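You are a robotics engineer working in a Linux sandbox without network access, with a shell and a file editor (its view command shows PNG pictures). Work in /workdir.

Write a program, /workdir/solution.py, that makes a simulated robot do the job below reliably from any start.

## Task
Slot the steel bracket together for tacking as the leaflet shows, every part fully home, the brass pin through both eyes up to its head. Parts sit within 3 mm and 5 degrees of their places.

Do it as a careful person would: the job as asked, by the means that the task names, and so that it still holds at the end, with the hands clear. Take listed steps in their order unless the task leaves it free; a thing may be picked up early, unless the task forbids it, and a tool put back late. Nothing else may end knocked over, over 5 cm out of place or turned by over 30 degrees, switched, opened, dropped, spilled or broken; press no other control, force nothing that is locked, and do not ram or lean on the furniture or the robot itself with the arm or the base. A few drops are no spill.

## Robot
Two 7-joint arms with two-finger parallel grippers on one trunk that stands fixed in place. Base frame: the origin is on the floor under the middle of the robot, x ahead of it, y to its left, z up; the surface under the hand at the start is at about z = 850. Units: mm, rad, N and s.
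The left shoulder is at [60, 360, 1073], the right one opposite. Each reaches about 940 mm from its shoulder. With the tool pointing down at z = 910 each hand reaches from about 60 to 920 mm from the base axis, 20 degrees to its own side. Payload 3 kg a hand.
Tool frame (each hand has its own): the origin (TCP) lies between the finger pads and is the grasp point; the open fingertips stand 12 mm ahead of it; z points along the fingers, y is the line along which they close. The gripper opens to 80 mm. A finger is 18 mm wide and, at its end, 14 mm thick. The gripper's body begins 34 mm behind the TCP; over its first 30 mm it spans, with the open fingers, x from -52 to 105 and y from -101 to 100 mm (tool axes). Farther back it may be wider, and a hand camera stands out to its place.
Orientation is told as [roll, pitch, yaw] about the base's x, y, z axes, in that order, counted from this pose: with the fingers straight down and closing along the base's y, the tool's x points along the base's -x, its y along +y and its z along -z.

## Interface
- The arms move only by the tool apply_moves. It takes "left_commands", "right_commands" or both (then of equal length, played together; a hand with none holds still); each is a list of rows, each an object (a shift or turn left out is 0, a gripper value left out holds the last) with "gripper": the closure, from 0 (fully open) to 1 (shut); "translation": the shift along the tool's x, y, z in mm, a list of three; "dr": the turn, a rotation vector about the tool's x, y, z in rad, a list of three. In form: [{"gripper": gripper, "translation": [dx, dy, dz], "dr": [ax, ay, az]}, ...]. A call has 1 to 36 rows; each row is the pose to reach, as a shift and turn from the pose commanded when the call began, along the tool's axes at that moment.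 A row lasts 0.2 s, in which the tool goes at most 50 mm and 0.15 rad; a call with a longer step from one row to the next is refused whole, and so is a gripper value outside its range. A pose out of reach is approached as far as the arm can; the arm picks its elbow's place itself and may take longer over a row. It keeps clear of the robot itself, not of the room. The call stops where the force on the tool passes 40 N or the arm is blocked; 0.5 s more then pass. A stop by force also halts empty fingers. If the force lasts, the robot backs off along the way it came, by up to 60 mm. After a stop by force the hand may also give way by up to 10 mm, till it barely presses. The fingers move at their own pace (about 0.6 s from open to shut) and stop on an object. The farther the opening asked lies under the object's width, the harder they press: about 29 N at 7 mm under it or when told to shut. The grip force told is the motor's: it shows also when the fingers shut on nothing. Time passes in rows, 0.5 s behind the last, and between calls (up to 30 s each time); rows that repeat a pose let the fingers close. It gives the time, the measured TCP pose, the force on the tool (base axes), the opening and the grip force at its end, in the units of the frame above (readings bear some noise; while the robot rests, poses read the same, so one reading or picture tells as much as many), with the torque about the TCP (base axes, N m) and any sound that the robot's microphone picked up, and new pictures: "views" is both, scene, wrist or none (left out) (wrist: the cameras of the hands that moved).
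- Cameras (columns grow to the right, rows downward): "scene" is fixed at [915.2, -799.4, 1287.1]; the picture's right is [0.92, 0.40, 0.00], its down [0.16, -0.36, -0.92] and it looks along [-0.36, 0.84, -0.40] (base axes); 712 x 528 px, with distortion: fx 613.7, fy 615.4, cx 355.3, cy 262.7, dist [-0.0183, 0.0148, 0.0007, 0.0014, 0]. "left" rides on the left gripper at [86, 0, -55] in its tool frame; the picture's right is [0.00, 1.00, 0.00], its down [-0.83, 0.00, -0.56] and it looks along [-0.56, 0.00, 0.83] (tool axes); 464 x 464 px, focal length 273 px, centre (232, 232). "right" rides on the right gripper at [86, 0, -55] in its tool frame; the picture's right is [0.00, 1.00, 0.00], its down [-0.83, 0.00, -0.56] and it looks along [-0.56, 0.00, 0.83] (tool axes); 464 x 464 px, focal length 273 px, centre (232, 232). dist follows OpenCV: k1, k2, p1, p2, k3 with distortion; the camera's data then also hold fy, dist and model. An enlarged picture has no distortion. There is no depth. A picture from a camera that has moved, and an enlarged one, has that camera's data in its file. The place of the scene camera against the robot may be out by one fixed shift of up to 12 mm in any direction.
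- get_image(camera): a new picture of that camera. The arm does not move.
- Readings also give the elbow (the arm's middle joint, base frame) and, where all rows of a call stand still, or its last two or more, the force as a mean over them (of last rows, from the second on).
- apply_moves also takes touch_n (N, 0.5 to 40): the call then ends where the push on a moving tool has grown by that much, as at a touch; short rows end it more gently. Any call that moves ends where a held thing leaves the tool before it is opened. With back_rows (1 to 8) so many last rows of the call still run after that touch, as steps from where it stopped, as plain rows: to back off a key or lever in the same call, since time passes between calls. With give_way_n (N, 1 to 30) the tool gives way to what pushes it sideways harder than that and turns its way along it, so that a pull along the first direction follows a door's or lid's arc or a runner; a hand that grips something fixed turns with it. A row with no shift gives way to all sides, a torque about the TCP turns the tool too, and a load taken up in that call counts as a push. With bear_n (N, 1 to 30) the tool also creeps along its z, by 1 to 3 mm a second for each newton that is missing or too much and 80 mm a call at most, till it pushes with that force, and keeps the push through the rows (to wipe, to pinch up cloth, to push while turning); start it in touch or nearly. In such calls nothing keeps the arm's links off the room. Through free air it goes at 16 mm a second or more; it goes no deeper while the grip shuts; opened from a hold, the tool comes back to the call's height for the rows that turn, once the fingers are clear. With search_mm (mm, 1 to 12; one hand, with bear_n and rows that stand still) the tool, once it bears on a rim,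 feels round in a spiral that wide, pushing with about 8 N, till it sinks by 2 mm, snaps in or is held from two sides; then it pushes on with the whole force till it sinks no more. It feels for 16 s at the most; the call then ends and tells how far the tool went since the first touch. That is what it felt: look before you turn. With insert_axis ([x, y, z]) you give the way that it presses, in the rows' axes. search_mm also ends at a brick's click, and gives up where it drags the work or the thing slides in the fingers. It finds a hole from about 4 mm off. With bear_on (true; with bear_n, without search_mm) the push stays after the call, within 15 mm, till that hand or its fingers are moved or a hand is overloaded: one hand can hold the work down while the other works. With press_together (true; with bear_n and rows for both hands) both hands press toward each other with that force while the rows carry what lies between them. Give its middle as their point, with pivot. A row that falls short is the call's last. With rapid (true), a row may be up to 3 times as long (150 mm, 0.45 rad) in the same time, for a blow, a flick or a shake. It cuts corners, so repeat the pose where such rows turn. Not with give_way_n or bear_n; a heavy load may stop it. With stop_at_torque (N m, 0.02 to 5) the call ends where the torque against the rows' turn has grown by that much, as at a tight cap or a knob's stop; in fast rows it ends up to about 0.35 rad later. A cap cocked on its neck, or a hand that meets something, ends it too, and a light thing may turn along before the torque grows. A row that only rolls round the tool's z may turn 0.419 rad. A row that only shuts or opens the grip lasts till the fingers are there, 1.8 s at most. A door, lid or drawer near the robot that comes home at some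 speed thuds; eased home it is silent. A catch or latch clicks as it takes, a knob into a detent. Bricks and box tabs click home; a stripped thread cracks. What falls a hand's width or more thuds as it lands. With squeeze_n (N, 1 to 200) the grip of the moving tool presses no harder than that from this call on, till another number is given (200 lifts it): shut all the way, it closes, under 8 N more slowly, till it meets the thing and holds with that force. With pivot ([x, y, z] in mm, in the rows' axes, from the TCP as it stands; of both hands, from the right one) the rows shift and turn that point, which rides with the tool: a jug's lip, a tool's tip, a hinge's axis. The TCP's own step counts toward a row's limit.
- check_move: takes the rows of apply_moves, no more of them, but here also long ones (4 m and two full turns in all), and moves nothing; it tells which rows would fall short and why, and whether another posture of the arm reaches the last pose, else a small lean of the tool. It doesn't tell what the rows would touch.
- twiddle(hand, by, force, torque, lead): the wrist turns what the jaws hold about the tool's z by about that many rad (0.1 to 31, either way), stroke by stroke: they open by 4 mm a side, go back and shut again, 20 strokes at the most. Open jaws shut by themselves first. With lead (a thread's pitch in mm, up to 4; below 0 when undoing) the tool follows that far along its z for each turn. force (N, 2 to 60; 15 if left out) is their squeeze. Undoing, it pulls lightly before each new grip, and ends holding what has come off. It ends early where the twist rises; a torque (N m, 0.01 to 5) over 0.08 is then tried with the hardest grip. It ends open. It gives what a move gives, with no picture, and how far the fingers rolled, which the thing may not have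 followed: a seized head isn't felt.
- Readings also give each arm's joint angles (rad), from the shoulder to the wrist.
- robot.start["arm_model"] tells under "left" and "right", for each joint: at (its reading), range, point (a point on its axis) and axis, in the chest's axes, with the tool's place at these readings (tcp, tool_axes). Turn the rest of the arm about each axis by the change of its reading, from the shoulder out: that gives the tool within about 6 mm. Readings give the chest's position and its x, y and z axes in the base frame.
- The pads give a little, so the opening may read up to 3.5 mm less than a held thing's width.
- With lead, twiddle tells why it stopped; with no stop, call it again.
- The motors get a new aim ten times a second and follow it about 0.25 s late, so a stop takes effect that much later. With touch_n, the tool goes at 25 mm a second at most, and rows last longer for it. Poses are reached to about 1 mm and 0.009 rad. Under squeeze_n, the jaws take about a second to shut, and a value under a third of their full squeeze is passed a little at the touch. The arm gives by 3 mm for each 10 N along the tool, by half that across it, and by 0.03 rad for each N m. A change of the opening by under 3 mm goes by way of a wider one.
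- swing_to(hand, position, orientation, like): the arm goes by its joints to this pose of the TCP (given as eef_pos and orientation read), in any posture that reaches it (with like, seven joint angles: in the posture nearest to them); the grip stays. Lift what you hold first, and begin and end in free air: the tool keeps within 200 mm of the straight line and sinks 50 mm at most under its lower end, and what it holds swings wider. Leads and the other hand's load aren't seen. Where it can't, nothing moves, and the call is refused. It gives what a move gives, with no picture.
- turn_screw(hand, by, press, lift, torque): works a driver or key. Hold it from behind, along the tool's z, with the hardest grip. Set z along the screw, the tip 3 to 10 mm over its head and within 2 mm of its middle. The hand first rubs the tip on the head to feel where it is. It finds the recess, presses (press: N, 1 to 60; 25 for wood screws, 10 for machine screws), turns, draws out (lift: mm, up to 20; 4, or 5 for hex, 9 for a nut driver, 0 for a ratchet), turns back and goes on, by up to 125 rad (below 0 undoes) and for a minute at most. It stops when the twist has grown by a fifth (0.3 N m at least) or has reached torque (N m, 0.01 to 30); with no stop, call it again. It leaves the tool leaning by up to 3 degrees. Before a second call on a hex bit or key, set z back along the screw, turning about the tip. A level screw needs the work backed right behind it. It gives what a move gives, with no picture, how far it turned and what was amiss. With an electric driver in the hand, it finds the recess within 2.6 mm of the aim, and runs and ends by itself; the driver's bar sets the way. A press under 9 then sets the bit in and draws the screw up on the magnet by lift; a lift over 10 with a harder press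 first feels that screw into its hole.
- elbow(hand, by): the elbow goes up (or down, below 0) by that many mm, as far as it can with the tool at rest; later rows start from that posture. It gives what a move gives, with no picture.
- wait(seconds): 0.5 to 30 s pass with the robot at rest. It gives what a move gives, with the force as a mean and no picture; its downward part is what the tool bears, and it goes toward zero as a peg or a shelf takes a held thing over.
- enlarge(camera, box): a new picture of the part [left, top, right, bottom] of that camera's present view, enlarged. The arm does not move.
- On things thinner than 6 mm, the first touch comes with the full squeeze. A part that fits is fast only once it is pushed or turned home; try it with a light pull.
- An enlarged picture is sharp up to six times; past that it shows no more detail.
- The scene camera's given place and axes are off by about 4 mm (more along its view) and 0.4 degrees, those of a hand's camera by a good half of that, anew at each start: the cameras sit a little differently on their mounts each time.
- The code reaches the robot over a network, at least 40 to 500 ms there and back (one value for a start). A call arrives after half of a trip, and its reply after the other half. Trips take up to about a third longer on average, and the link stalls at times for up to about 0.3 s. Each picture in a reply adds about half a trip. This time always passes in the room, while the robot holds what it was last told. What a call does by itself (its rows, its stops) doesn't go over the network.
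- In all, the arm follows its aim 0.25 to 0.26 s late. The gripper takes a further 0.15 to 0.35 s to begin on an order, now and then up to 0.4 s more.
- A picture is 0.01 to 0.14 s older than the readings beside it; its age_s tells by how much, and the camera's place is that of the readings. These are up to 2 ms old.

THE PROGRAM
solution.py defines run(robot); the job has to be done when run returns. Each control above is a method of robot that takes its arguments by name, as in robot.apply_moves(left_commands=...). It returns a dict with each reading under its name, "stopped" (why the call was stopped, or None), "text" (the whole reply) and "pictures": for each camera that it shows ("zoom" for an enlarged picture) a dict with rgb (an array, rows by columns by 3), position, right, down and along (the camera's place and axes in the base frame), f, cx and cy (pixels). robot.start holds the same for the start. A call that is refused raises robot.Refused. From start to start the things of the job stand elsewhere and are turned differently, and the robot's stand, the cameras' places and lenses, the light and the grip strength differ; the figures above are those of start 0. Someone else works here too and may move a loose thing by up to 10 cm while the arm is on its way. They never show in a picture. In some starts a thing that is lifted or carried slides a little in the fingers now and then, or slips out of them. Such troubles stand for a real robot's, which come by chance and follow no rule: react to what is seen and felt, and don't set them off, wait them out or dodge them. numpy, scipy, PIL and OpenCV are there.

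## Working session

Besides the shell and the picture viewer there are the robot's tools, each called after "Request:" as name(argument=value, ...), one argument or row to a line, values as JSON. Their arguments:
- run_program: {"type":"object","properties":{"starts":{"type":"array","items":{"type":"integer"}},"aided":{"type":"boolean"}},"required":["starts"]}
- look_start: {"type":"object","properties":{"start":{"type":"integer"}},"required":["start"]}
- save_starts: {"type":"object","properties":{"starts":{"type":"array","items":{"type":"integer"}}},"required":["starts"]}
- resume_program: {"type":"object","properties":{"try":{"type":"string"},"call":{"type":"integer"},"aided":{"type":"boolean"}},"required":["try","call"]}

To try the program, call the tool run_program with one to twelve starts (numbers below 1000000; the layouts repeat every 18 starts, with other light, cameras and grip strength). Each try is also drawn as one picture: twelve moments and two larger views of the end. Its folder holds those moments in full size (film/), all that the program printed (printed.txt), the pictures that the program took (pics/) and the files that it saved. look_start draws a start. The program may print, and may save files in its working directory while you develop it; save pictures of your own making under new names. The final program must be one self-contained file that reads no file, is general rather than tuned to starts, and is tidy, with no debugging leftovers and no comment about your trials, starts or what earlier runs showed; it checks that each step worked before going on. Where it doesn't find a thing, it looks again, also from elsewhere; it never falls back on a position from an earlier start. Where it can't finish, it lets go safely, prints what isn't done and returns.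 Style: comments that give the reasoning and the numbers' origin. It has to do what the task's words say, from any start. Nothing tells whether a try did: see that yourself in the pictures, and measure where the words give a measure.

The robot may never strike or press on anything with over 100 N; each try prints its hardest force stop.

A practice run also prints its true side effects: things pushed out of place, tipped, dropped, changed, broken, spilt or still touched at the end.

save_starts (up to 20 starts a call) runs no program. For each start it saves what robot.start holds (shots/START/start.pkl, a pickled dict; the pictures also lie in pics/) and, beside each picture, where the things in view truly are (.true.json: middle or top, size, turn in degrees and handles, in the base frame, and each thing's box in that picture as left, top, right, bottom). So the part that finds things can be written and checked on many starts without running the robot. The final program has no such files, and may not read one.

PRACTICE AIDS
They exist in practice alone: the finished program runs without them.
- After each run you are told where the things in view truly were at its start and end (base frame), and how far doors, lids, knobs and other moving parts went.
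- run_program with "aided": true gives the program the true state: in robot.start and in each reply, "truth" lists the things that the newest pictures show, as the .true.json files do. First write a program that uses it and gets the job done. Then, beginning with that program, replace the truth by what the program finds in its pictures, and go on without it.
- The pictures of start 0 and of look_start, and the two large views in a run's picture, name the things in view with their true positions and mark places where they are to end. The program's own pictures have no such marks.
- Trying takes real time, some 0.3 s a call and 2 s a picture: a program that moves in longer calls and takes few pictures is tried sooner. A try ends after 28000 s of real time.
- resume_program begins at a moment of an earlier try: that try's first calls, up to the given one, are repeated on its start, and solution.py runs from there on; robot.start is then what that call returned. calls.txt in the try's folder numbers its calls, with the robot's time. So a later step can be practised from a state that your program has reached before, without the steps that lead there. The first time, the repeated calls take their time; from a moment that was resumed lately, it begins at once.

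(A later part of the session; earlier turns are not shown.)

Request:
run_program(
  starts=[139,199,200,201,203,205,206,207,209,210,212,215],
  aided=true,
)

```text
start 139: the program ran to its end; ended at 1276 s after 509 calls; force stops 0; side effects: none; picture: runs/031_start139/film.png
truly, at the start (base frame, mm): slotted foot plate middle [865.0, -83.0, 854.0], turned -129.0 degrees; long web middle [502.0, -8.0, 894.0], turned -43.0 degrees; toe gusset middle [595.0, -94.0, 888.0], turned -43.0 degrees; eye lug middle [655.0, -27.0, 888.0], turned -43.0 degrees; bolt boss middle [694.0, -165.0, 861.0], turned 62.0 degrees; long web middle [533.0, 25.0, 894.0], turned -43.0 degrees; toe gusset middle [625.0, -61.0, 888.0], turned -43.0 degrees; eye lug middle [686.0, 6.0, 888.0], turned -43.0 degrees; bolt boss middle [881.0, 29.0, 869.0], turned 109.0 degrees; cross rib middle [563.0, 58.0, 887.0], turned -43.0 degrees; cross rib middle [594.0, 91.0, 887.0], turned -43.0 degrees; cross rib middle [624.0, 124.0, 887.0], turned -43.0 degrees; slotted deck middle [672.0, 175.0, 876.0], turned -43.0 degrees; brass lining pin middle [786.0, 127.0, 872.0], turned 47.0 degrees; plate rack board middle [634.0, 68.0, 862.0], turned -43.0 degrees; clamp screw middle [937.0, -336.0, 948.0], turned to -240.0 degrees (shut -1440.0, open 1440.0)
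truly, at the end (base frame, mm): slotted foot plate middle [529.0, -222.0, 854.0], turned 167.0 degrees; long web middle [533.0, -205.0, 883.0], turned -13.0 degrees; toe gusset middle [594.0, -237.0, 876.0], turned -13.0 degrees; eye lug middle [513.0, -219.0, 934.0], turned -103.0 degrees; bolt boss middle [443.0, -246.0, 861.0], turned 50.0 degrees; long web middle [525.0, -240.0, 883.0], turned -13.0 degrees; toe gusset middle [464.0, -208.0, 876.0], turned 167.0 degrees; eye lug middle [544.0, -226.0, 934.0], turned -103.0 degrees; bolt boss middle [614.0, -199.0, 861.0], turned 116.0 degrees; cross rib middle [572.0, -232.0, 883.0], turned -103.0 degrees; cross rib middle [529.0, -222.0, 883.0], turned -103.0 degrees; cross rib middle [486.0, -213.0, 883.0], turned -103.0 degrees; slotted deck middle [529.0, -222.0, 912.0], turned -13.0 degrees; brass lining pin middle [534.0, -223.0, 940.0], turned 79.0 degrees
truly, parts that move: clamp screw turns from -1440 (shut) to 1440 (open) degrees: -240 at the start, -240 to -240 on the way, -240 at the end; clamp pad slides from -7 (shut) to 7 (open) mm: -1.2 at the start, -1.2 to -1.2 on the way, -1.2 at the end; clamp arm slides from -20 (shut) to 60 (open) mm: 0.5 at the start, 0.5 to 0.6 on the way, 0.6 at the end
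The bracket is together, ready for tacking.
['[13] INJECT boss rack -5.1', '[13] DROPPED boss [697.8 -160.3 968.2] [0.000 0.000 0.000] N', '[21] DROPPED boss [679.7 -312.8 967.7] [-11.3 -95.4 0.020] s', '[47] DROPPED boss [881.7 29.9 968.3] [0.000 0.000 0.000] sto', '[101] INJECT gusset carry 0.44', '[101] DROPPED gusset [599.7 -158.9 966.5] [0.000 0.000 0.000', '[119] DROPPED gusset [628.7 -63.7 965.8] [0.000 0.000 0.000]'] setbacks 7
real 2054 cpu 170

start 199: the program ran to its end; ended at 693 s after 273 calls; force stops 0; side effects: none; picture: runs/031_start199/film.png
truly, at the start (base frame, mm): slotted foot plate middle [752.0, -189.0, 854.0], turned -141.0 degrees; long web middle [470.0, -39.0, 894.0], turned -45.0 degrees; toe gusset middle [559.0, -128.0, 888.0], turned -45.0 degrees; eye lug middle [622.0, -64.0, 888.0], turned -45.0 degrees; bolt boss middle [696.0, -93.0, 861.0], turned 76.0 degrees; long web middle [502.0, -7.0, 894.0], turned -45.0 degrees; toe gusset middle [591.0, -96.0, 888.0], turned -45.0 degrees; eye lug middle [654.0, -32.0, 888.0], turned -45.0 degrees; bolt boss middle [793.0, -64.0, 861.0], turned 19.0 degrees; cross rib middle [534.0, 25.0, 887.0], turned -45.0 degrees; cross rib middle [566.0, 57.0, 887.0], turned -45.0 degrees; cross rib middle [597.0, 89.0, 887.0], turned -45.0 degrees; slotted deck middle [647.0, 138.0, 876.0], turned -45.0 degrees; brass lining pin middle [759.0, 85.0, 872.0], turned 45.0 degrees; plate rack board middle [605.0, 32.0, 862.0], turned -45.0 degrees
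truly, at the end (base frame, mm): slotted foot plate middle [432.0, -246.0, 854.0], turned 151.0 degrees; long web middle [441.0, -231.0, 883.0], turned -29.0 degrees; toe gusset middle [491.0, -279.0, 876.0], turned -29.0 degrees; eye lug middle [622.0, -64.0, 888.0], turned -45.0 degrees; bolt boss middle [521.0, -247.0, 861.0], turned 92.0 degrees; long web middle [424.0, -262.0, 883.0], turned -29.0 degrees; eye lug middle [654.0, -32.0, 888.0], turned -45.0 degrees; bolt boss middle [112.0, -117.0, 58.0], turned 142.0 degrees; cross rib middle [471.0, -268.0, 883.0], turned -119.0 degrees; cross rib middle [432.0, -247.0, 883.0], turned -119.0 degrees; cross rib middle [394.0, -225.0, 883.0], turned -119.0 degrees; slotted deck middle [647.0, 138.0, 876.0], turned -45.0 degrees; brass lining pin middle [759.0, 85.0, 872.0], turned 45.0 degrees
truly, parts that move: clamp screw turns from -1440 (shut) to 1440 (open) degrees: -240 at the start, -240 to -240 on the way, -240 at the end; clamp pad slides from -7 (shut) to 7 (open) mm: -1.2 at the start, -1.2 to -1.2 on the way, -1.2 at the end; clamp arm slides from -20 (shut) to 60 (open) mm: 0.5 at the start, 0.5 to 0.6 on the way, 0.6 at the end
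Stopped: the left arm did not get there (the arm fell short). Not done: boss, deck, lug, lug, pin.
['[90] INJECT boss carry 0.74', '[90] DROPPED boss [363.3 -215.4 960.5] [0.000 0.000 0.000] N', '[94] survey: the left arm did not get there (the arm fell sh', '[98] survey: the left arm did not get there (the arm fell sh', '[102] survey: the left arm did not get there (the arm fell s'] setbacks 1
real 1229 cpu 83

start 200: the program ran to its end; ended at 745 s after 249 calls; force stops 0; side effects: none; picture: runs/031_start200/film.png
truly, at the start (base frame, mm): slotted foot plate middle [727.0, -230.0, 854.0], turned 89.0 degrees; long web middle [505.0, -4.0, 894.0], turned -45.0 degrees; toe gusset middle [594.0, -93.0, 888.0], turned -45.0 degrees; eye lug middle [657.0, -28.0, 888.0], turned -45.0 degrees; bolt boss middle [687.0, -106.0, 861.0], turned 23.0 degrees; long web middle [537.0, 28.0, 894.0], turned -45.0 degrees; toe gusset middle [626.0, -61.0, 888.0], turned -45.0 degrees; eye lug middle [689.0, 3.0, 888.0], turned -45.0 degrees; bolt boss middle [732.0, -182.0, 869.0], turned -35.0 degrees; cross rib middle [569.0, 60.0, 887.0], turned -45.0 degrees; cross rib middle [601.0, 92.0, 887.0], turned -45.0 degrees; cross rib middle [633.0, 124.0, 887.0], turned -45.0 degrees; slotted deck middle [682.0, 173.0, 876.0], turned -45.0 degrees; brass lining pin middle [794.0, 120.0, 872.0], turned 45.0 degrees; plate rack board middle [640.0, 67.0, 862.0], turned -45.0 degrees; bracket leaflet middle [977.0, 154.0, 983.0], turned -45.0 degrees
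truly, at the end (base frame, mm): slotted foot plate middle [516.0, -197.0, 854.0], turned 139.0 degrees; long web middle [521.0, 11.0, 896.0], turned -45.0 degrees; toe gusset middle [594.0, -93.0, 888.0], turned -45.0 degrees; eye lug middle [657.0, -28.0, 888.0], turned -45.0 degrees; bolt boss middle [702.0, -90.0, 861.0], turned 23.0 degrees; long web middle [539.0, 30.0, 895.0], turned -45.0 degrees; toe gusset middle [626.0, -61.0, 888.0], turned -45.0 degrees; eye lug middle [689.0, 3.0, 888.0], turned -45.0 degrees; bolt boss middle [443.0, -61.0, 861.0], turned -34.0 degrees; cross rib middle [569.0, 60.0, 887.0], turned -45.0 degrees; cross rib middle [601.0, 92.0, 887.0], turned -45.0 degrees; cross rib middle [633.0, 124.0, 887.0], turned -45.0 degrees; slotted deck middle [682.0, 173.0, 876.0], turned -45.0 degrees; brass lining pin middle [794.0, 120.0, 872.0], turned 45.0 degrees
truly, parts that move: clamp screw turns from -1440 (shut) to 1440 (open) degrees: -240 at the start, -240 to -240 on the way, -240 at the end; clamp pad slides from -7 (shut) to 7 (open) mm: -1.2 at the start, -1.2 to -1.2 on the way, -1.2 at the end
Stopped: no hand gets at a fallen web. Not done: web, web, rib, rib, rib, gusset, gusset, boss, boss, deck, lug, lug, pin.
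['[13] INJECT boss carry 0.43', '[13] DROPPED boss [701.1 -89.8 968.3] [0.000 0.000 0.000] No', '[37] DROPPED web [505.9 -3.4 990.9] [0.000 0.000 0.000] None', '[47] SETBACK no hand gets at a fallen web', '[51] SETBACK no hand gets at a fallen web', '[55] SETBACK no hand gets at a fallen web', '[59] SETBACK no hand gets at a fallen web'] setbacks 15
real 1161 cpu 215

start 201: the program ran to its end; ended at 889 s after 388 calls; force stops 0; side effects: none; picture: runs/031_start201/film.png
truly, at the start (base frame, mm): slotted foot plate middle [613.0, -326.0, 854.0], turned -132.0 degrees; long web middle [391.0, -118.0, 894.0], turned -44.0 degrees; toe gusset middle [482.0, -206.0, 888.0], turned -44.0 degrees; eye lug middle [544.0, -140.0, 888.0], turned -44.0 degrees; bolt boss middle [683.0, -265.0, 869.0], turned -160.0 degrees; long web middle [423.0, -86.0, 894.0], turned -44.0 degrees; toe gusset middle [513.0, -173.0, 888.0], turned -44.0 degrees; eye lug middle [575.0, -108.0, 888.0], turned -44.0 degrees; bolt boss middle [708.0, -115.0, 861.0], turned -64.0 degrees; cross rib middle [454.0, -53.0, 887.0], turned -44.0 degrees; cross rib middle [485.0, -21.0, 887.0], turned -44.0 degrees; cross rib middle [517.0, 11.0, 887.0], turned -44.0 degrees; slotted deck middle [565.0, 61.0, 876.0], turned -44.0 degrees; brass lining pin middle [678.0, 10.0, 872.0], turned 46.0 degrees; plate rack board middle [525.0, -45.0, 862.0], turned -44.0 degrees; clamp screw middle [831.0, -442.0, 948.0], turned to -240.0 degrees (shut -1440.0, open 1440.0)
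truly, at the end (base frame, mm): slotted foot plate middle [613.0, -326.0, 854.0], turned -132.0 degrees; long web middle [600.0, -314.0, 883.0], turned -132.0 degrees; toe gusset middle [658.0, -276.0, 876.0], turned 48.0 degrees; eye lug middle [623.0, -314.0, 934.0], turned -42.0 degrees; bolt boss middle [592.0, -412.0, 861.0], turned -153.0 degrees; long web middle [626.0, -338.0, 883.0], turned -132.0 degrees; toe gusset middle [568.0, -376.0, 876.0], turned -132.0 degrees; eye lug middle [602.0, -338.0, 934.0], turned -42.0 degrees; bolt boss middle [634.0, -240.0, 861.0], turned -114.0 degrees; cross rib middle [613.0, -326.0, 883.0], turned -42.0 degrees; cross rib middle [583.0, -359.0, 883.0], turned -42.0 degrees; cross rib middle [642.0, -293.0, 883.0], turned -42.0 degrees; slotted deck middle [613.0, -326.0, 912.0], turned -132.0 degrees; brass lining pin middle [616.0, -322.0, 940.0], turned 138.0 degrees
truly, parts that move: clamp screw turns from -1440 (shut) to 1440 (open) degrees: -240 at the start, -240 to -240 on the way, -240 at the end; clamp pad slides from -7 (shut) to 7 (open) mm: -1.2 at the start, -1.2 to -1.2 on the way, -1.2 at the end; clamp arm slides from -20 (shut) to 60 (open) mm: 0.5 at the start, 0.5 to 0.5 on the way, 0.5 at the end
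The bracket is together, ready for tacking.
['[51] INJECT gusset carry 0.46', '[51] DROPPED gusset [522.2 -289.8 966.0] [0.000 0.000 0.000]', '[76] INJECT boss carry 0.95', '[76] DROPPED boss [597.8 -401.0 960.4] [0.000 0.000 0.000] N', '[94] INJECT boss carry 0.85', '[94] DROPPED boss [646.1 -224.5 961.0] [0.000 0.000 0.000] N'] setbacks 3
real 1588 cpu 95

start 203: the program ran to its end; ended at 1118 s after 427 calls; force stops 0; side effects: none; picture: runs/031_start203/film.png
truly, at the start (base frame, mm): slotted foot plate middle [773.0, -119.0, 854.0], turned 123.0 degrees; long web middle [482.0, 13.0, 894.0], turned -45.0 degrees; toe gusset middle [570.0, -76.0, 888.0], turned -45.0 degrees; eye lug middle [633.0, -12.0, 888.0], turned -45.0 degrees; bolt boss middle [713.0, -63.0, 869.0], turned 6.0 degrees; long web middle [513.0, 45.0, 894.0], turned -45.0 degrees; toe gusset middle [602.0, -45.0, 888.0], turned -45.0 degrees; eye lug middle [665.0, 20.0, 888.0], turned -45.0 degrees; bolt boss middle [851.0, 28.0, 861.0], turned 146.0 degrees; cross rib middle [545.0, 76.0, 887.0], turned -45.0 degrees; cross rib middle [577.0, 108.0, 887.0], turned -45.0 degrees; cross rib middle [609.0, 140.0, 887.0], turned -45.0 degrees; slotted deck middle [659.0, 189.0, 876.0], turned -45.0 degrees; brass lining pin middle [771.0, 136.0, 872.0], turned 45.0 degrees; plate rack board middle [616.0, 83.0, 862.0], turned -45.0 degrees; bracket leaflet middle [940.0, 190.0, 983.0], turned -44.0 degrees
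truly, at the end (base frame, mm): slotted foot plate middle [492.0, -220.0, 854.0], turned 122.0 degrees; long web middle [477.0, -229.0, 883.0], turned -58.0 degrees; toe gusset middle [527.0, -277.0, 876.0], turned -59.0 degrees; eye lug middle [484.0, -206.0, 934.0], turned 32.0 degrees; bolt boss middle [416.0, -175.0, 861.0], turned 17.0 degrees; long web middle [508.0, -210.0, 883.0], turned -58.0 degrees; toe gusset middle [457.0, -163.0, 876.0], turned 122.0 degrees; eye lug middle [501.0, -233.0, 934.0], turned 32.0 degrees; bolt boss middle [569.0, -264.0, 861.0], turned -122.0 degrees; cross rib middle [493.0, -220.0, 883.0], turned 32.0 degrees; cross rib middle [516.0, -257.0, 883.0], turned 31.0 degrees; cross rib middle [470.0, -182.0, 883.0], turned 32.0 degrees; slotted deck middle [492.0, -219.0, 912.0], turned -58.0 degrees; brass lining pin middle [495.0, -224.0, 940.0], turned 32.0 degrees
truly, parts that move: clamp screw turns from -1440 (shut) to 1440 (open) degrees: -240 at the start, -240 to -240 on the way, -240 at the end; clamp pad slides from -7 (shut) to 7 (open) mm: -1.2 at the start, -1.2 to -1.2 on the way, -1.2 at the end; clamp arm slides from -20 (shut) to 60 (open) mm: 0.5 at the start, 0.5 to 0.5 on the way, 0.5 at the end
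The bracket is together, ready for tacking.
['[29] INJECT web carry 0.36', '[29] DROPPED web [510.6 -46.8 982.8] [0.000 0.000 0.000] Non', '[75] INJECT gusset carry 0.53', '[75] DROPPED gusset [523.5 -105.2 966.2] [0.000 0.000 0.000]', '[103] INJECT boss carry 0.45', '[103] DROPPED boss [423.2 -115.9 959.1] [0.000 0.000 0.000] '] setbacks 3
real 1874 cpu 107

start 205: the program ran to its end; ended at 1600 s after 584 calls; force stops 0; side effects: none; picture: runs/031_start205/film.png
truly, at the start (base frame, mm): slotted foot plate middle [751.0, -70.0, 854.0], turned 47.0 degrees; long web middle [452.0, 29.0, 894.0], turned -47.0 degrees; toe gusset middle [538.0, -63.0, 888.0], turned -47.0 degrees; eye lug middle [603.0, -1.0, 888.0], turned -47.0 degrees; bolt boss middle [748.0, -9.0, 869.0], turned 74.0 degrees; long web middle [484.0, 60.0, 894.0], turned -47.0 degrees; toe gusset middle [571.0, -32.0, 888.0], turned -47.0 degrees; eye lug middle [636.0, 30.0, 888.0], turned -47.0 degrees; bolt boss middle [601.0, -110.0, 861.0], turned -94.0 degrees; cross rib middle [517.0, 91.0, 887.0], turned -47.0 degrees; cross rib middle [550.0, 121.0, 887.0], turned -47.0 degrees; cross rib middle [583.0, 152.0, 887.0], turned -47.0 degrees; slotted deck middle [634.0, 200.0, 876.0], turned -47.0 degrees; brass lining pin middle [744.0, 144.0, 872.0], turned 43.0 degrees; plate rack board middle [588.0, 95.0, 862.0], turned -47.0 degrees; clamp screw middle [902.0, -300.0, 948.0], turned to -240.0 degrees (shut -1440.0, open 1440.0)
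truly, at the end (base frame, mm): slotted foot plate middle [513.0, -208.0, 854.0], turned 0.0 degrees; long web middle [513.0, -225.0, 883.0], turned 0.0 degrees; toe gusset middle [580.0, -208.0, 876.0], turned 0.0 degrees; eye lug middle [497.0, -207.0, 934.0], turned 90.0 degrees; bolt boss middle [435.0, -249.0, 861.0], turned 60.0 degrees; long web middle [513.0, -189.0, 883.0], turned 0.0 degrees; toe gusset middle [446.0, -207.0, 876.0], turned 180.0 degrees; eye lug middle [529.0, -207.0, 934.0], turned -90.0 degrees; bolt boss middle [592.0, -166.0, 861.0], turned -131.0 degrees; cross rib middle [557.0, -207.0, 883.0], turned -90.0 degrees; cross rib middle [469.0, -207.0, 883.0], turned -90.0 degrees; cross rib middle [513.0, -207.0, 883.0], turned -90.0 degrees; slotted deck middle [513.0, -207.0, 912.0], turned 0.0 degrees; brass lining pin middle [519.0, -207.0, 940.0], turned -89.0 degrees
truly, parts that move: clamp screw turns from -1440 (shut) to 1440 (open) degrees: -240 at the start, -240 to -240 on the way, -240 at the end; clamp pad slides from -7 (shut) to 7 (open) mm: -1.2 at the start, -1.2 to -1.2 on the way, -1.2 at the end; clamp arm slides from -20 (shut) to 60 (open) mm: 0.5 at the start, 0.5 to 0.5 on the way, 0.5 at the end
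The bracket is together, ready for tacking.
['[96] DROPPED boss [493.6 -99.4 961.2] [0.000 0.000 0.000] No', '[112] DROPPED boss [565.8 -151.8 961.5] [116.3 -61.1 0.066] ', '[129] DROPPED deck [623.9 212.2 947.6] [0.000 0.000 0.000] s', '[145] INJECT lug carry 0.95', '[145] DROPPED lug [535.5 -195.1 979.7] [0.000 0.000 0.000] N', '[160] INJECT lug carry 0.47', '[160] DROPPED lug [551.0 -96.9 1024.1] [0.000 0.000 0.000] N'] setbacks 9
real 2547 cpu 210

start 206: the program ran to its end; ended at 1489 s after 531 calls; force stops 0; side effects: br lug1 on the floor; picture: runs/031_start206/film.png
truly, at the start (base frame, mm): slotted foot plate middle [607.0, -323.0, 854.0], turned -124.0 degrees; long web middle [400.0, -110.0, 894.0], turned -45.0 degrees; toe gusset middle [489.0, -199.0, 888.0], turned -45.0 degrees; eye lug middle [552.0, -134.0, 888.0], turned -45.0 degrees; bolt boss middle [587.0, -254.0, 869.0], turned 47.0 degrees; long web middle [431.0, -78.0, 894.0], turned -45.0 degrees; toe gusset middle [520.0, -167.0, 888.0], turned -45.0 degrees; eye lug middle [583.0, -103.0, 888.0], turned -45.0 degrees; bolt boss middle [680.0, -133.0, 861.0], turned -130.0 degrees; cross rib middle [463.0, -46.0, 887.0], turned -45.0 degrees; cross rib middle [495.0, -14.0, 887.0], turned -45.0 degrees; cross rib middle [527.0, 18.0, 887.0], turned -45.0 degrees; slotted deck middle [576.0, 67.0, 876.0], turned -45.0 degrees; brass lining pin middle [688.0, 14.0, 872.0], turned 45.0 degrees; plate rack board middle [534.0, -39.0, 862.0], turned -45.0 degrees
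truly, at the end (base frame, mm): slotted foot plate middle [603.0, -320.0, 854.0], turned -126.0 degrees; long web middle [589.0, -309.0, 883.0], turned -126.0 degrees; toe gusset middle [563.0, -374.0, 876.0], turned -126.0 degrees; eye lug middle [612.0, -306.0, 934.0], turned -36.0 degrees; bolt boss middle [615.0, -232.0, 861.0], turned 24.0 degrees; long web middle [618.0, -330.0, 883.0], turned -126.0 degrees; toe gusset middle [643.0, -266.0, 876.0], turned 54.0 degrees; bolt boss middle [591.0, -408.0, 861.0], turned -136.0 degrees; cross rib middle [629.0, -284.0, 883.0], turned -36.0 degrees; cross rib middle [603.0, -320.0, 883.0], turned -36.0 degrees; cross rib middle [577.0, -355.0, 883.0], turned -36.0 degrees; slotted deck middle [603.0, -319.0, 912.0], turned -126.0 degrees; brass lining pin middle [746.0, -65.0, 864.0], turned -19.0 degrees
truly, parts that move: clamp screw turns from -1440 (shut) to 1440 (open) degrees: -240 at the start, -240 to -240 on the way, -240 at the end; clamp pad slides from -7 (shut) to 7 (open) mm: -1.2 at the start, -1.2 to -1.2 on the way, -1.2 at the end; clamp arm slides from -20 (shut) to 60 (open) mm: 0.5 at the start, 0.5 to 0.5 on the way, 0.5 at the end
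Stopped: a lug is not to be seen. Not done: lug, pin.
['[58] INJECT gusset carry 0.47', '[58] DROPPED gusset [580.2 -214.7 965.5] [0.000 0.000 0.000]', '[103] INJECT deck carry 0.45', '[103] DROPPED deck [584.9 -95.6 948.5] [0.000 0.000 0.000] N', '[159] survey: a lug is not to be seen', '[190] survey: a lug is not to be seen', '[221] survey: a lug is not to be seen'] setbacks 3
real 2580 cpu 319

start 207: the program ran to its end; ended at 1177 s after 368 calls; force stops 0; side effects: none; picture: runs/031_start207/film.png
truly, at the start (base frame, mm): slotted foot plate middle [800.0, -143.0, 854.0], turned -9.0 degrees; long web middle [449.0, -46.0, 894.0], turned -44.0 degrees; toe gusset middle [540.0, -133.0, 888.0], turned -44.0 degrees; eye lug middle [602.0, -68.0, 888.0], turned -44.0 degrees; bolt boss middle [744.0, -233.0, 862.0], turned -7.0 degrees; long web middle [481.0, -13.0, 894.0], turned -44.0 degrees; toe gusset middle [571.0, -101.0, 888.0], turned -44.0 degrees; eye lug middle [633.0, -36.0, 888.0], turned -44.0 degrees; bolt boss middle [816.0, -89.0, 869.0], turned 86.0 degrees; cross rib middle [512.0, 19.0, 887.0], turned -44.0 degrees; cross rib middle [543.0, 51.0, 887.0], turned -44.0 degrees; cross rib middle [575.0, 84.0, 887.0], turned -44.0 degrees; slotted deck middle [623.0, 134.0, 876.0], turned -44.0 degrees; brass lining pin middle [736.0, 83.0, 872.0], turned 46.0 degrees; plate rack board middle [583.0, 27.0, 862.0], turned -44.0 degrees; clamp screw middle [902.0, -371.0, 948.0], turned to -240.0 degrees (shut -1440.0, open 1440.0)
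truly, at the end (base frame, mm): slotted foot plate middle [660.0, -249.0, 854.0], turned 31.0 degrees; long web middle [669.0, -265.0, 883.0], turned 32.0 degrees; toe gusset middle [603.0, -284.0, 876.0], turned -149.0 degrees; eye lug middle [602.0, -68.0, 888.0], turned -44.0 degrees; bolt boss middle [579.0, -439.0, 861.0], turned 138.0 degrees; long web middle [651.0, -234.0, 883.0], turned 32.0 degrees; toe gusset middle [717.0, -214.0, 876.0], turned 31.0 degrees; eye lug middle [633.0, -36.0, 888.0], turned -44.0 degrees; bolt boss middle [615.0, -326.0, 861.0], turned 145.0 degrees; cross rib middle [623.0, -272.0, 883.0], turned -58.0 degrees; cross rib middle [660.0, -249.0, 883.0], turned -59.0 degrees; cross rib middle [697.0, -226.0, 883.0], turned -58.0 degrees; slotted deck middle [623.0, 134.0, 876.0], turned -44.0 degrees; brass lining pin middle [736.0, 83.0, 872.0], turned -116.0 degrees
truly, parts that move: clamp screw turns from -1440 (shut) to 1440 (open) degrees: -240 at the start, -240 to -240 on the way, -240 at the end; clamp pad slides from -7 (shut) to 7 (open) mm: -1.2 at the start, -1.2 to -1.2 on the way, -1.2 at the end; clamp arm slides from -20 (shut) to 60 (open) mm: 0.5 at the start, 0.5 to 0.5 on the way, 0.5 at the end
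Stopped: real time. Not done: boss, deck, lug, lug, pin.
['[62] INJECT gusset carry 0.70', '[62] DROPPED gusset [579.7 -246.0 966.8] [0.000 0.000 0.000]', '[94] INJECT boss carry 0.95', '[94] DROPPED boss [523.1 -421.1 959.0] [0.000 0.000 0.000] N', '[103] SETBACK there is no way to move a boss aside', '[107] SETBACK there is no way to move a boss aside', '[111] SETBACK there is no way to move a boss aside'] setbacks 11
real 2809 cpu 900

start 209: the program ran to its end; ended at 1082 s after 444 calls; force stops 0; side effects: none; picture: runs/031_start209/film.png
truly, at the start (base frame, mm): slotted foot plate middle [846.0, -83.0, 854.0], turned 79.0 degrees; long web middle [541.0, 32.0, 894.0], turned -45.0 degrees; toe gusset middle [630.0, -57.0, 888.0], turned -45.0 degrees; eye lug middle [693.0, 7.0, 888.0], turned -45.0 degrees; bolt boss middle [827.0, -217.0, 861.0], turned 169.0 degrees; long web middle [573.0, 64.0, 894.0], turned -45.0 degrees; toe gusset middle [662.0, -25.0, 888.0], turned -45.0 degrees; eye lug middle [725.0, 39.0, 888.0], turned -45.0 degrees; bolt boss middle [849.0, -100.0, 869.0], turned -148.0 degrees; cross rib middle [605.0, 96.0, 887.0], turned -45.0 degrees; cross rib middle [636.0, 127.0, 887.0], turned -45.0 degrees; cross rib middle [668.0, 159.0, 887.0], turned -45.0 degrees; slotted deck middle [718.0, 209.0, 876.0], turned -45.0 degrees; brass lining pin middle [830.0, 156.0, 872.0], turned 45.0 degrees; plate rack board middle [675.0, 103.0, 862.0], turned -45.0 degrees; clamp screw middle [972.0, -300.0, 948.0], turned to -240.0 degrees (shut -1440.0, open 1440.0)
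truly, at the end (base frame, mm): slotted foot plate middle [528.0, -171.0, 854.0], turned 39.0 degrees; long web middle [516.0, -157.0, 883.0], turned 39.0 degrees; toe gusset middle [476.0, -214.0, 876.0], turned -141.0 degrees; eye lug middle [539.0, -162.0, 934.0], turned -51.0 degrees; bolt boss middle [493.0, -254.0, 861.0], turned 116.0 degrees; long web middle [539.0, -185.0, 883.0], turned 39.0 degrees; toe gusset middle [580.0, -129.0, 876.0], turned 39.0 degrees; eye lug middle [515.0, -182.0, 934.0], turned -51.0 degrees; bolt boss middle [562.0, -90.0, 861.0], turned 174.0 degrees; cross rib middle [561.0, -143.0, 883.0], turned -51.0 degrees; cross rib middle [493.0, -199.0, 883.0], turned -51.0 degrees; cross rib middle [527.0, -171.0, 883.0], turned -51.0 degrees; slotted deck middle [527.0, -171.0, 912.0], turned 39.0 degrees; brass lining pin middle [531.0, -168.0, 940.0], turned -53.0 degrees
truly, parts that move: clamp screw turns from -1440 (shut) to 1440 (open) degrees: -240 at the start, -240 to -240 on the way, -240 at the end; clamp pad slides from -7 (shut) to 7 (open) mm: -1.2 at the start, -1.2 to -1.2 on the way, -1.2 at the end; clamp arm slides from -20 (shut) to 60 (open) mm: 0.5 at the start, 0.5 to 0.6 on the way, 0.6 at the end
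The bracket is together, ready for tacking.
['[46] INJECT rib carry 0.74', '[46] DROPPED rib [575.0 -79.7 976.2] [0.000 0.000 0.000] Non', '[97] INJECT boss carry 0.88', '[97] DROPPED boss [493.9 -231.0 961.6] [0.000 0.000 0.000] N', '[122] INJECT deck rack 4.3', '[122] DROPPED deck [732.7 201.2 948.0] [0.000 0.000 0.000] N'] setbacks 3
real 1939 cpu 106

start 210: the program ran to its end; ended at 1370 s after 499 calls; force stops 0; side effects: none; picture: runs/031_start210/film.png
truly, at the start (base frame, mm): slotted foot plate middle [709.0, -338.0, 854.0], turned -154.0 degrees; long web middle [438.0, -128.0, 894.0], turned -46.0 degrees; toe gusset middle [526.0, -218.0, 888.0], turned -46.0 degrees; eye lug middle [590.0, -155.0, 888.0], turned -46.0 degrees; bolt boss middle [721.0, -66.0, 873.0], turned 58.0 degrees; long web middle [471.0, -96.0, 894.0], turned -46.0 degrees; toe gusset middle [558.0, -187.0, 888.0], turned -46.0 degrees; eye lug middle [622.0, -124.0, 888.0], turned -46.0 degrees; bolt boss middle [775.0, -263.0, 869.0], turned 111.0 degrees; cross rib middle [503.0, -65.0, 887.0], turned -46.0 degrees; cross rib middle [536.0, -34.0, 887.0], turned -46.0 degrees; cross rib middle [568.0, -3.0, 887.0], turned -46.0 degrees; slotted deck middle [618.0, 46.0, 876.0], turned -46.0 degrees; brass lining pin middle [729.0, -9.0, 872.0], turned 44.0 degrees; bracket leaflet middle [905.0, 14.0, 983.0], turned -45.0 degrees; plate rack board middle [574.0, -59.0, 862.0], turned -46.0 degrees
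truly, at the end (base frame, mm): slotted foot plate middle [693.0, -304.0, 854.0], turned -154.0 degrees; long web middle [701.0, -320.0, 883.0], turned 26.0 degrees; toe gusset middle [633.0, -333.0, 876.0], turned -154.0 degrees; eye lug middle [707.0, -297.0, 934.0], turned -64.0 degrees; bolt boss middle [745.0, -233.0, 861.0], turned -23.0 degrees; long web middle [685.0, -288.0, 883.0], turned 26.0 degrees; toe gusset middle [753.0, -275.0, 876.0], turned 26.0 degrees; eye lug middle [679.0, -312.0, 934.0], turned -64.0 degrees; bolt boss middle [641.0, -377.0, 861.0], turned 130.0 degrees; cross rib middle [693.0, -304.0, 883.0], turned -64.0 degrees; cross rib middle [654.0, -323.0, 883.0], turned -64.0 degrees; cross rib middle [733.0, -285.0, 883.0], turned -64.0 degrees; slotted deck middle [693.0, -304.0, 912.0], turned 26.0 degrees; brass lining pin middle [610.0, 98.0, 871.0], turned -161.0 degrees
truly, parts that move: clamp screw turns from -1440 (shut) to 1440 (open) degrees: -240 at the start, -240 to -240 on the way, -240 at the end; clamp arm slides from -20 (shut) to 60 (open) mm: 0.5 at the start, 0.5 to 0.6 on the way, 0.6 at the end; clamp pad slides from -7 (shut) to 7 (open) mm: -1.2 at the start, -1.2 to -1.2 on the way, -1.2 at the end
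Stopped: no hand gets at the pin. Not done: pin.
['[74] INJECT boss carry 0.69', '[74] DROPPED boss [737.6 -181.9 958.4] [0.000 0.000 0.000] N', '[96] INJECT lug rack -2.6', '[96] DROPPED lug [623.3 -120.7 978.7] [0.000 0.000 0.000] No', '[135] INJECT pin carry 0.89', '[135] DROPPED pin [583.5 -7.9 995.4] [0.000 0.000 0.000] Non', '[142] SETBACK no hand gets at the pin'] setbacks 18
real 2648 cpu 408

start 212: the program ran to its end; ended at 1033 s after 349 calls; force stops 0; side effects: none; picture: runs/031_start212/film.png
truly, at the start (base frame, mm): slotted foot plate middle [739.0, -78.0, 854.0], turned -142.0 degrees; long web middle [433.0, 9.0, 894.0], turned -45.0 degrees; toe gusset middle [522.0, -79.0, 888.0], turned -45.0 degrees; eye lug middle [585.0, -15.0, 888.0], turned -45.0 degrees; bolt boss middle [719.0, -245.0, 861.0], turned 81.0 degrees; long web middle [465.0, 41.0, 894.0], turned -45.0 degrees; toe gusset middle [554.0, -48.0, 888.0], turned -45.0 degrees; eye lug middle [617.0, 17.0, 888.0], turned -45.0 degrees; bolt boss middle [698.0, -172.0, 869.0], turned -78.0 degrees; cross rib middle [496.0, 73.0, 887.0], turned -45.0 degrees; cross rib middle [528.0, 105.0, 887.0], turned -45.0 degrees; cross rib middle [560.0, 137.0, 887.0], turned -45.0 degrees; slotted deck middle [609.0, 187.0, 876.0], turned -45.0 degrees; brass lining pin middle [722.0, 134.0, 872.0], turned 45.0 degrees; plate rack board middle [567.0, 80.0, 862.0], turned -45.0 degrees; clamp screw middle [866.0, -336.0, 948.0], turned to -240.0 degrees (shut -1440.0, open 1440.0)
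truly, at the end (base frame, mm): slotted foot plate middle [511.0, -234.0, 854.0], turned -174.0 degrees; long web middle [513.0, -252.0, 883.0], turned -174.0 degrees; toe gusset middle [578.0, -227.0, 876.0], turned 6.0 degrees; eye lug middle [585.0, -15.0, 888.0], turned -45.0 degrees; bolt boss middle [534.0, -270.0, 869.0], turned 114.0 degrees; long web middle [510.0, -216.0, 883.0], turned 6.0 degrees; toe gusset middle [445.0, -240.0, 876.0], turned -175.0 degrees; eye lug middle [617.0, 17.0, 888.0], turned -45.0 degrees; bolt boss middle [381.0, -31.0, 862.0], turned 51.0 degrees; cross rib middle [555.0, -229.0, 883.0], turned -84.0 degrees; cross rib middle [468.0, -238.0, 883.0], turned -84.0 degrees; cross rib middle [511.0, -234.0, 883.0], turned -84.0 degrees; slotted deck middle [609.0, 187.0, 876.0], turned -45.0 degrees; brass lining pin middle [721.0, 134.0, 872.0], turned 45.0 degrees
truly, parts that move: clamp screw turns from -1440 (shut) to 1440 (open) degrees: -240 at the start, -240 to -240 on the way, -240 at the end; clamp arm slides from -20 (shut) to 60 (open) mm: 0.5 at the start, 0.5 to 0.5 on the way, 0.5 at the end; clamp pad slides from -7 (shut) to 7 (open) mm: -1.2 at the start, -1.2 to -1.2 on the way, -1.2 at the end
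Stopped: real time. Not done: boss, boss, deck, lug, lug, pin.
['[29] INJECT web carry 0.55', '[29] DROPPED web [477.5 -117.4 994.1] [0.000 0.000 0.000] No', '[89] INJECT gusset carry 0.24', '[89] DROPPED gusset [530.9 -95.9 966.5] [0.000 0.000 0.000] ', '[104] INJECT boss carry 0.65', '[104] DROPPED boss [536.6 -270.7 960.3] [0.000 0.000 0.000] ', '[111] SETBACK there is no way to move a boss aside'] setbacks 8
real 2783 cpu 942

start 215: the program ran to its end; ended at 1339 s after 463 calls; force stops 0; side effects: none; picture: runs/031_start215/film.png
truly, at the start (base frame, mm): slotted foot plate middle [814.0, 102.0, 854.0], turned 64.0 degrees; long web middle [504.0, -108.0, 894.0], turned 0.0 degrees; toe gusset middle [630.0, -108.0, 888.0], turned 0.0 degrees; eye lug middle [629.0, -18.0, 888.0], turned 0.0 degrees; bolt boss middle [718.0, 226.0, 861.0], turned -88.0 degrees; long web middle [504.0, -63.0, 894.0], turned 0.0 degrees; toe gusset middle [630.0, -63.0, 888.0], turned 0.0 degrees; eye lug middle [629.0, 27.0, 888.0], turned 0.0 degrees; bolt boss middle [686.0, -77.0, 861.0], turned 51.0 degrees; cross rib middle [504.0, -18.0, 887.0], turned 0.0 degrees; cross rib middle [504.0, 27.0, 887.0], turned 0.0 degrees; cross rib middle [504.0, 72.0, 887.0], turned 0.0 degrees; slotted deck middle [504.0, 142.0, 876.0], turned 0.0 degrees; brass lining pin middle [621.0, 184.0, 872.0], turned 90.0 degrees; plate rack board middle [549.0, 37.0, 862.0], turned 0.0 degrees; bracket leaflet middle [730.0, 350.0, 983.0], turned 0.0 degrees
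truly, at the end (base frame, mm): slotted foot plate middle [713.0, -231.0, 854.0], turned 45.0 degrees; long web middle [726.0, -244.0, 883.0], turned 45.0 degrees; toe gusset middle [666.0, -278.0, 876.0], turned -135.0 degrees; eye lug middle [725.0, -221.0, 934.0], turned -45.0 degrees; bolt boss middle [739.0, -147.0, 861.0], turned -107.0 degrees; long web middle [701.0, -219.0, 883.0], turned 45.0 degrees; toe gusset middle [761.0, -184.0, 876.0], turned 45.0 degrees; eye lug middle [702.0, -243.0, 934.0], turned -45.0 degrees; bolt boss middle [687.0, -316.0, 861.0], turned 127.0 degrees; cross rib middle [682.0, -262.0, 883.0], turned -45.0 degrees; cross rib middle [745.0, -200.0, 883.0], turned -45.0 degrees; cross rib middle [714.0, -231.0, 883.0], turned -45.0 degrees; slotted deck middle [713.0, -232.0, 912.0], turned 45.0 degrees; brass lining pin middle [717.0, -228.0, 940.0], turned -46.0 degrees; teaching monitor middle [315.0, 627.0, 1219.0], turned to 0.0 degrees (shut -8.0, open 3.0); screen lift column middle [347.0, 713.0, 933.0], slid to -0.0 (shut -50.0, open 150.0)
truly, parts that move: teaching monitor turns from -8 (shut) to 3 (open) degrees: 0 at the start, 0 to 0 on the way, 0 at the end; screen lift column slides from -50 (shut) to 150 (open) mm: -0 at the start, -0 to -0 on the way, -0 at the end; clamp screw turns from -1440 (shut) to 1440 (open) degrees: -240 at the start, -240 to -240 on the way, -240 at the end; clamp pad slides from -7 (shut) to 7 (open) mm: -1.2 at the start, -1.2 to -1.2 on the way, -1.2 at the end
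The bracket is together, ready for tacking.
['[63] INJECT gusset carry 0.79', '[63] DROPPED gusset [737.7 -153.7 968.1] [0.000 0.000 0.000]', '[84] DROPPED gusset [511.6 -106.7 964.1] [0.000 0.000 0.000]', '[109] INJECT boss rack -5.9', '[109] DROPPED boss [713.5 -42.1 958.8] [0.000 0.000 0.000] N', '[124] INJECT deck carry 0.44', '[124] DROPPED deck [583.7 -26.3 945.9] [0.000 0.000 0.000] N'] setbacks 4
real 2248 cpu 141
```

```bash
cd /workdir/dev; wc -l p*.py; tail -n 25 ../runs/031_start199/notes.txt | cut -c1-220; cat ../runs/031_start199/printed.txt | tail
```

```text
   207 p1_geom.py
   133 p2_models.py
   248 p3_vision.py
   280 p4_find.py
   249 p5_arm.py
   347 p6_plan.py
   427 p7_bench.py
   623 p8_job.py
  2514 total
[94] rack [604.2 31.2] -0.78 0.68
[94] plate [433.2 -247.1] 0.75
[94] sight rack [0.6 1.0 0.4 0.000 0.000 -0.002] 0.64 exposure 4.02
[94] UNWIND left [2.8 -0.8 -1.6 2.1 -0.8 1.2 1.3] [331.2 -123.7 1010.3]
[94] survey: the left arm did not get there (the arm fell short)
[98] rack [604.4 31.0] -0.78 0.68
[98] plate [433.0 -246.7] 0.72
[98] sight rack [0.6 1.2 0.3 0.000 -0.000 -0.003] 0.64 exposure 4.88
[98] survey: the left arm did not get there (the arm fell short)
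[102] rack [604.3 30.7] -0.78 0.71
[102] plate [433.0 -246.5] 0.63
[102] sight rack [0.2 1.4 0.6 -0.000 0.000 -0.003] 0.66 exposure 2.77
[102] survey: the left arm did not get there (the arm fell short)
[102] FAILED ^^^^^
  File "solution.py", line 2457, in recover
    self.survey([boss for part in doubtful if part.kind in RAIL_LENGTH for boss in self.loose("boss")
    ~~~~~~~~~~~^^^^^^^^^^^^^^^^^^^^^^^^^^^^^^^^^^^^^^^^^^^^^^^^^^^^^^^^^^^^^^^^^^^^^^^^^^^^^^^^^^^^^^
                 if norm(boss.place - part.place) < 100] + doubtful)
                 ^^^^^^^^^^^^^^^^^^^^^^^^^^^^^^^^^^^^^^^^^^^^^^^^^^^
  File "solution.py", line 2604, in survey
    return _survey(self,*a)
  File "solution.py", line 1889, in survey
    raise Stuck(reason)
<run_path>.Stuck: the left arm did not get there (the arm fell short)

Stopped: the left arm did not get there (the arm fell short). Not done: boss, deck, lug, lug, pin.
['[90] INJECT boss carry 0.74', '[90] DROPPED boss [363.3 -215.4 960.5] [0.000 0.000 0.000] N', '[94] survey: the left arm did not get there (the arm fell sh', '[98] survey: the left arm did not get there (the arm fell sh', '[102] survey: the left arm did not get there (the arm fell s'] setbacks 1
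real 1229 cpu 83
```

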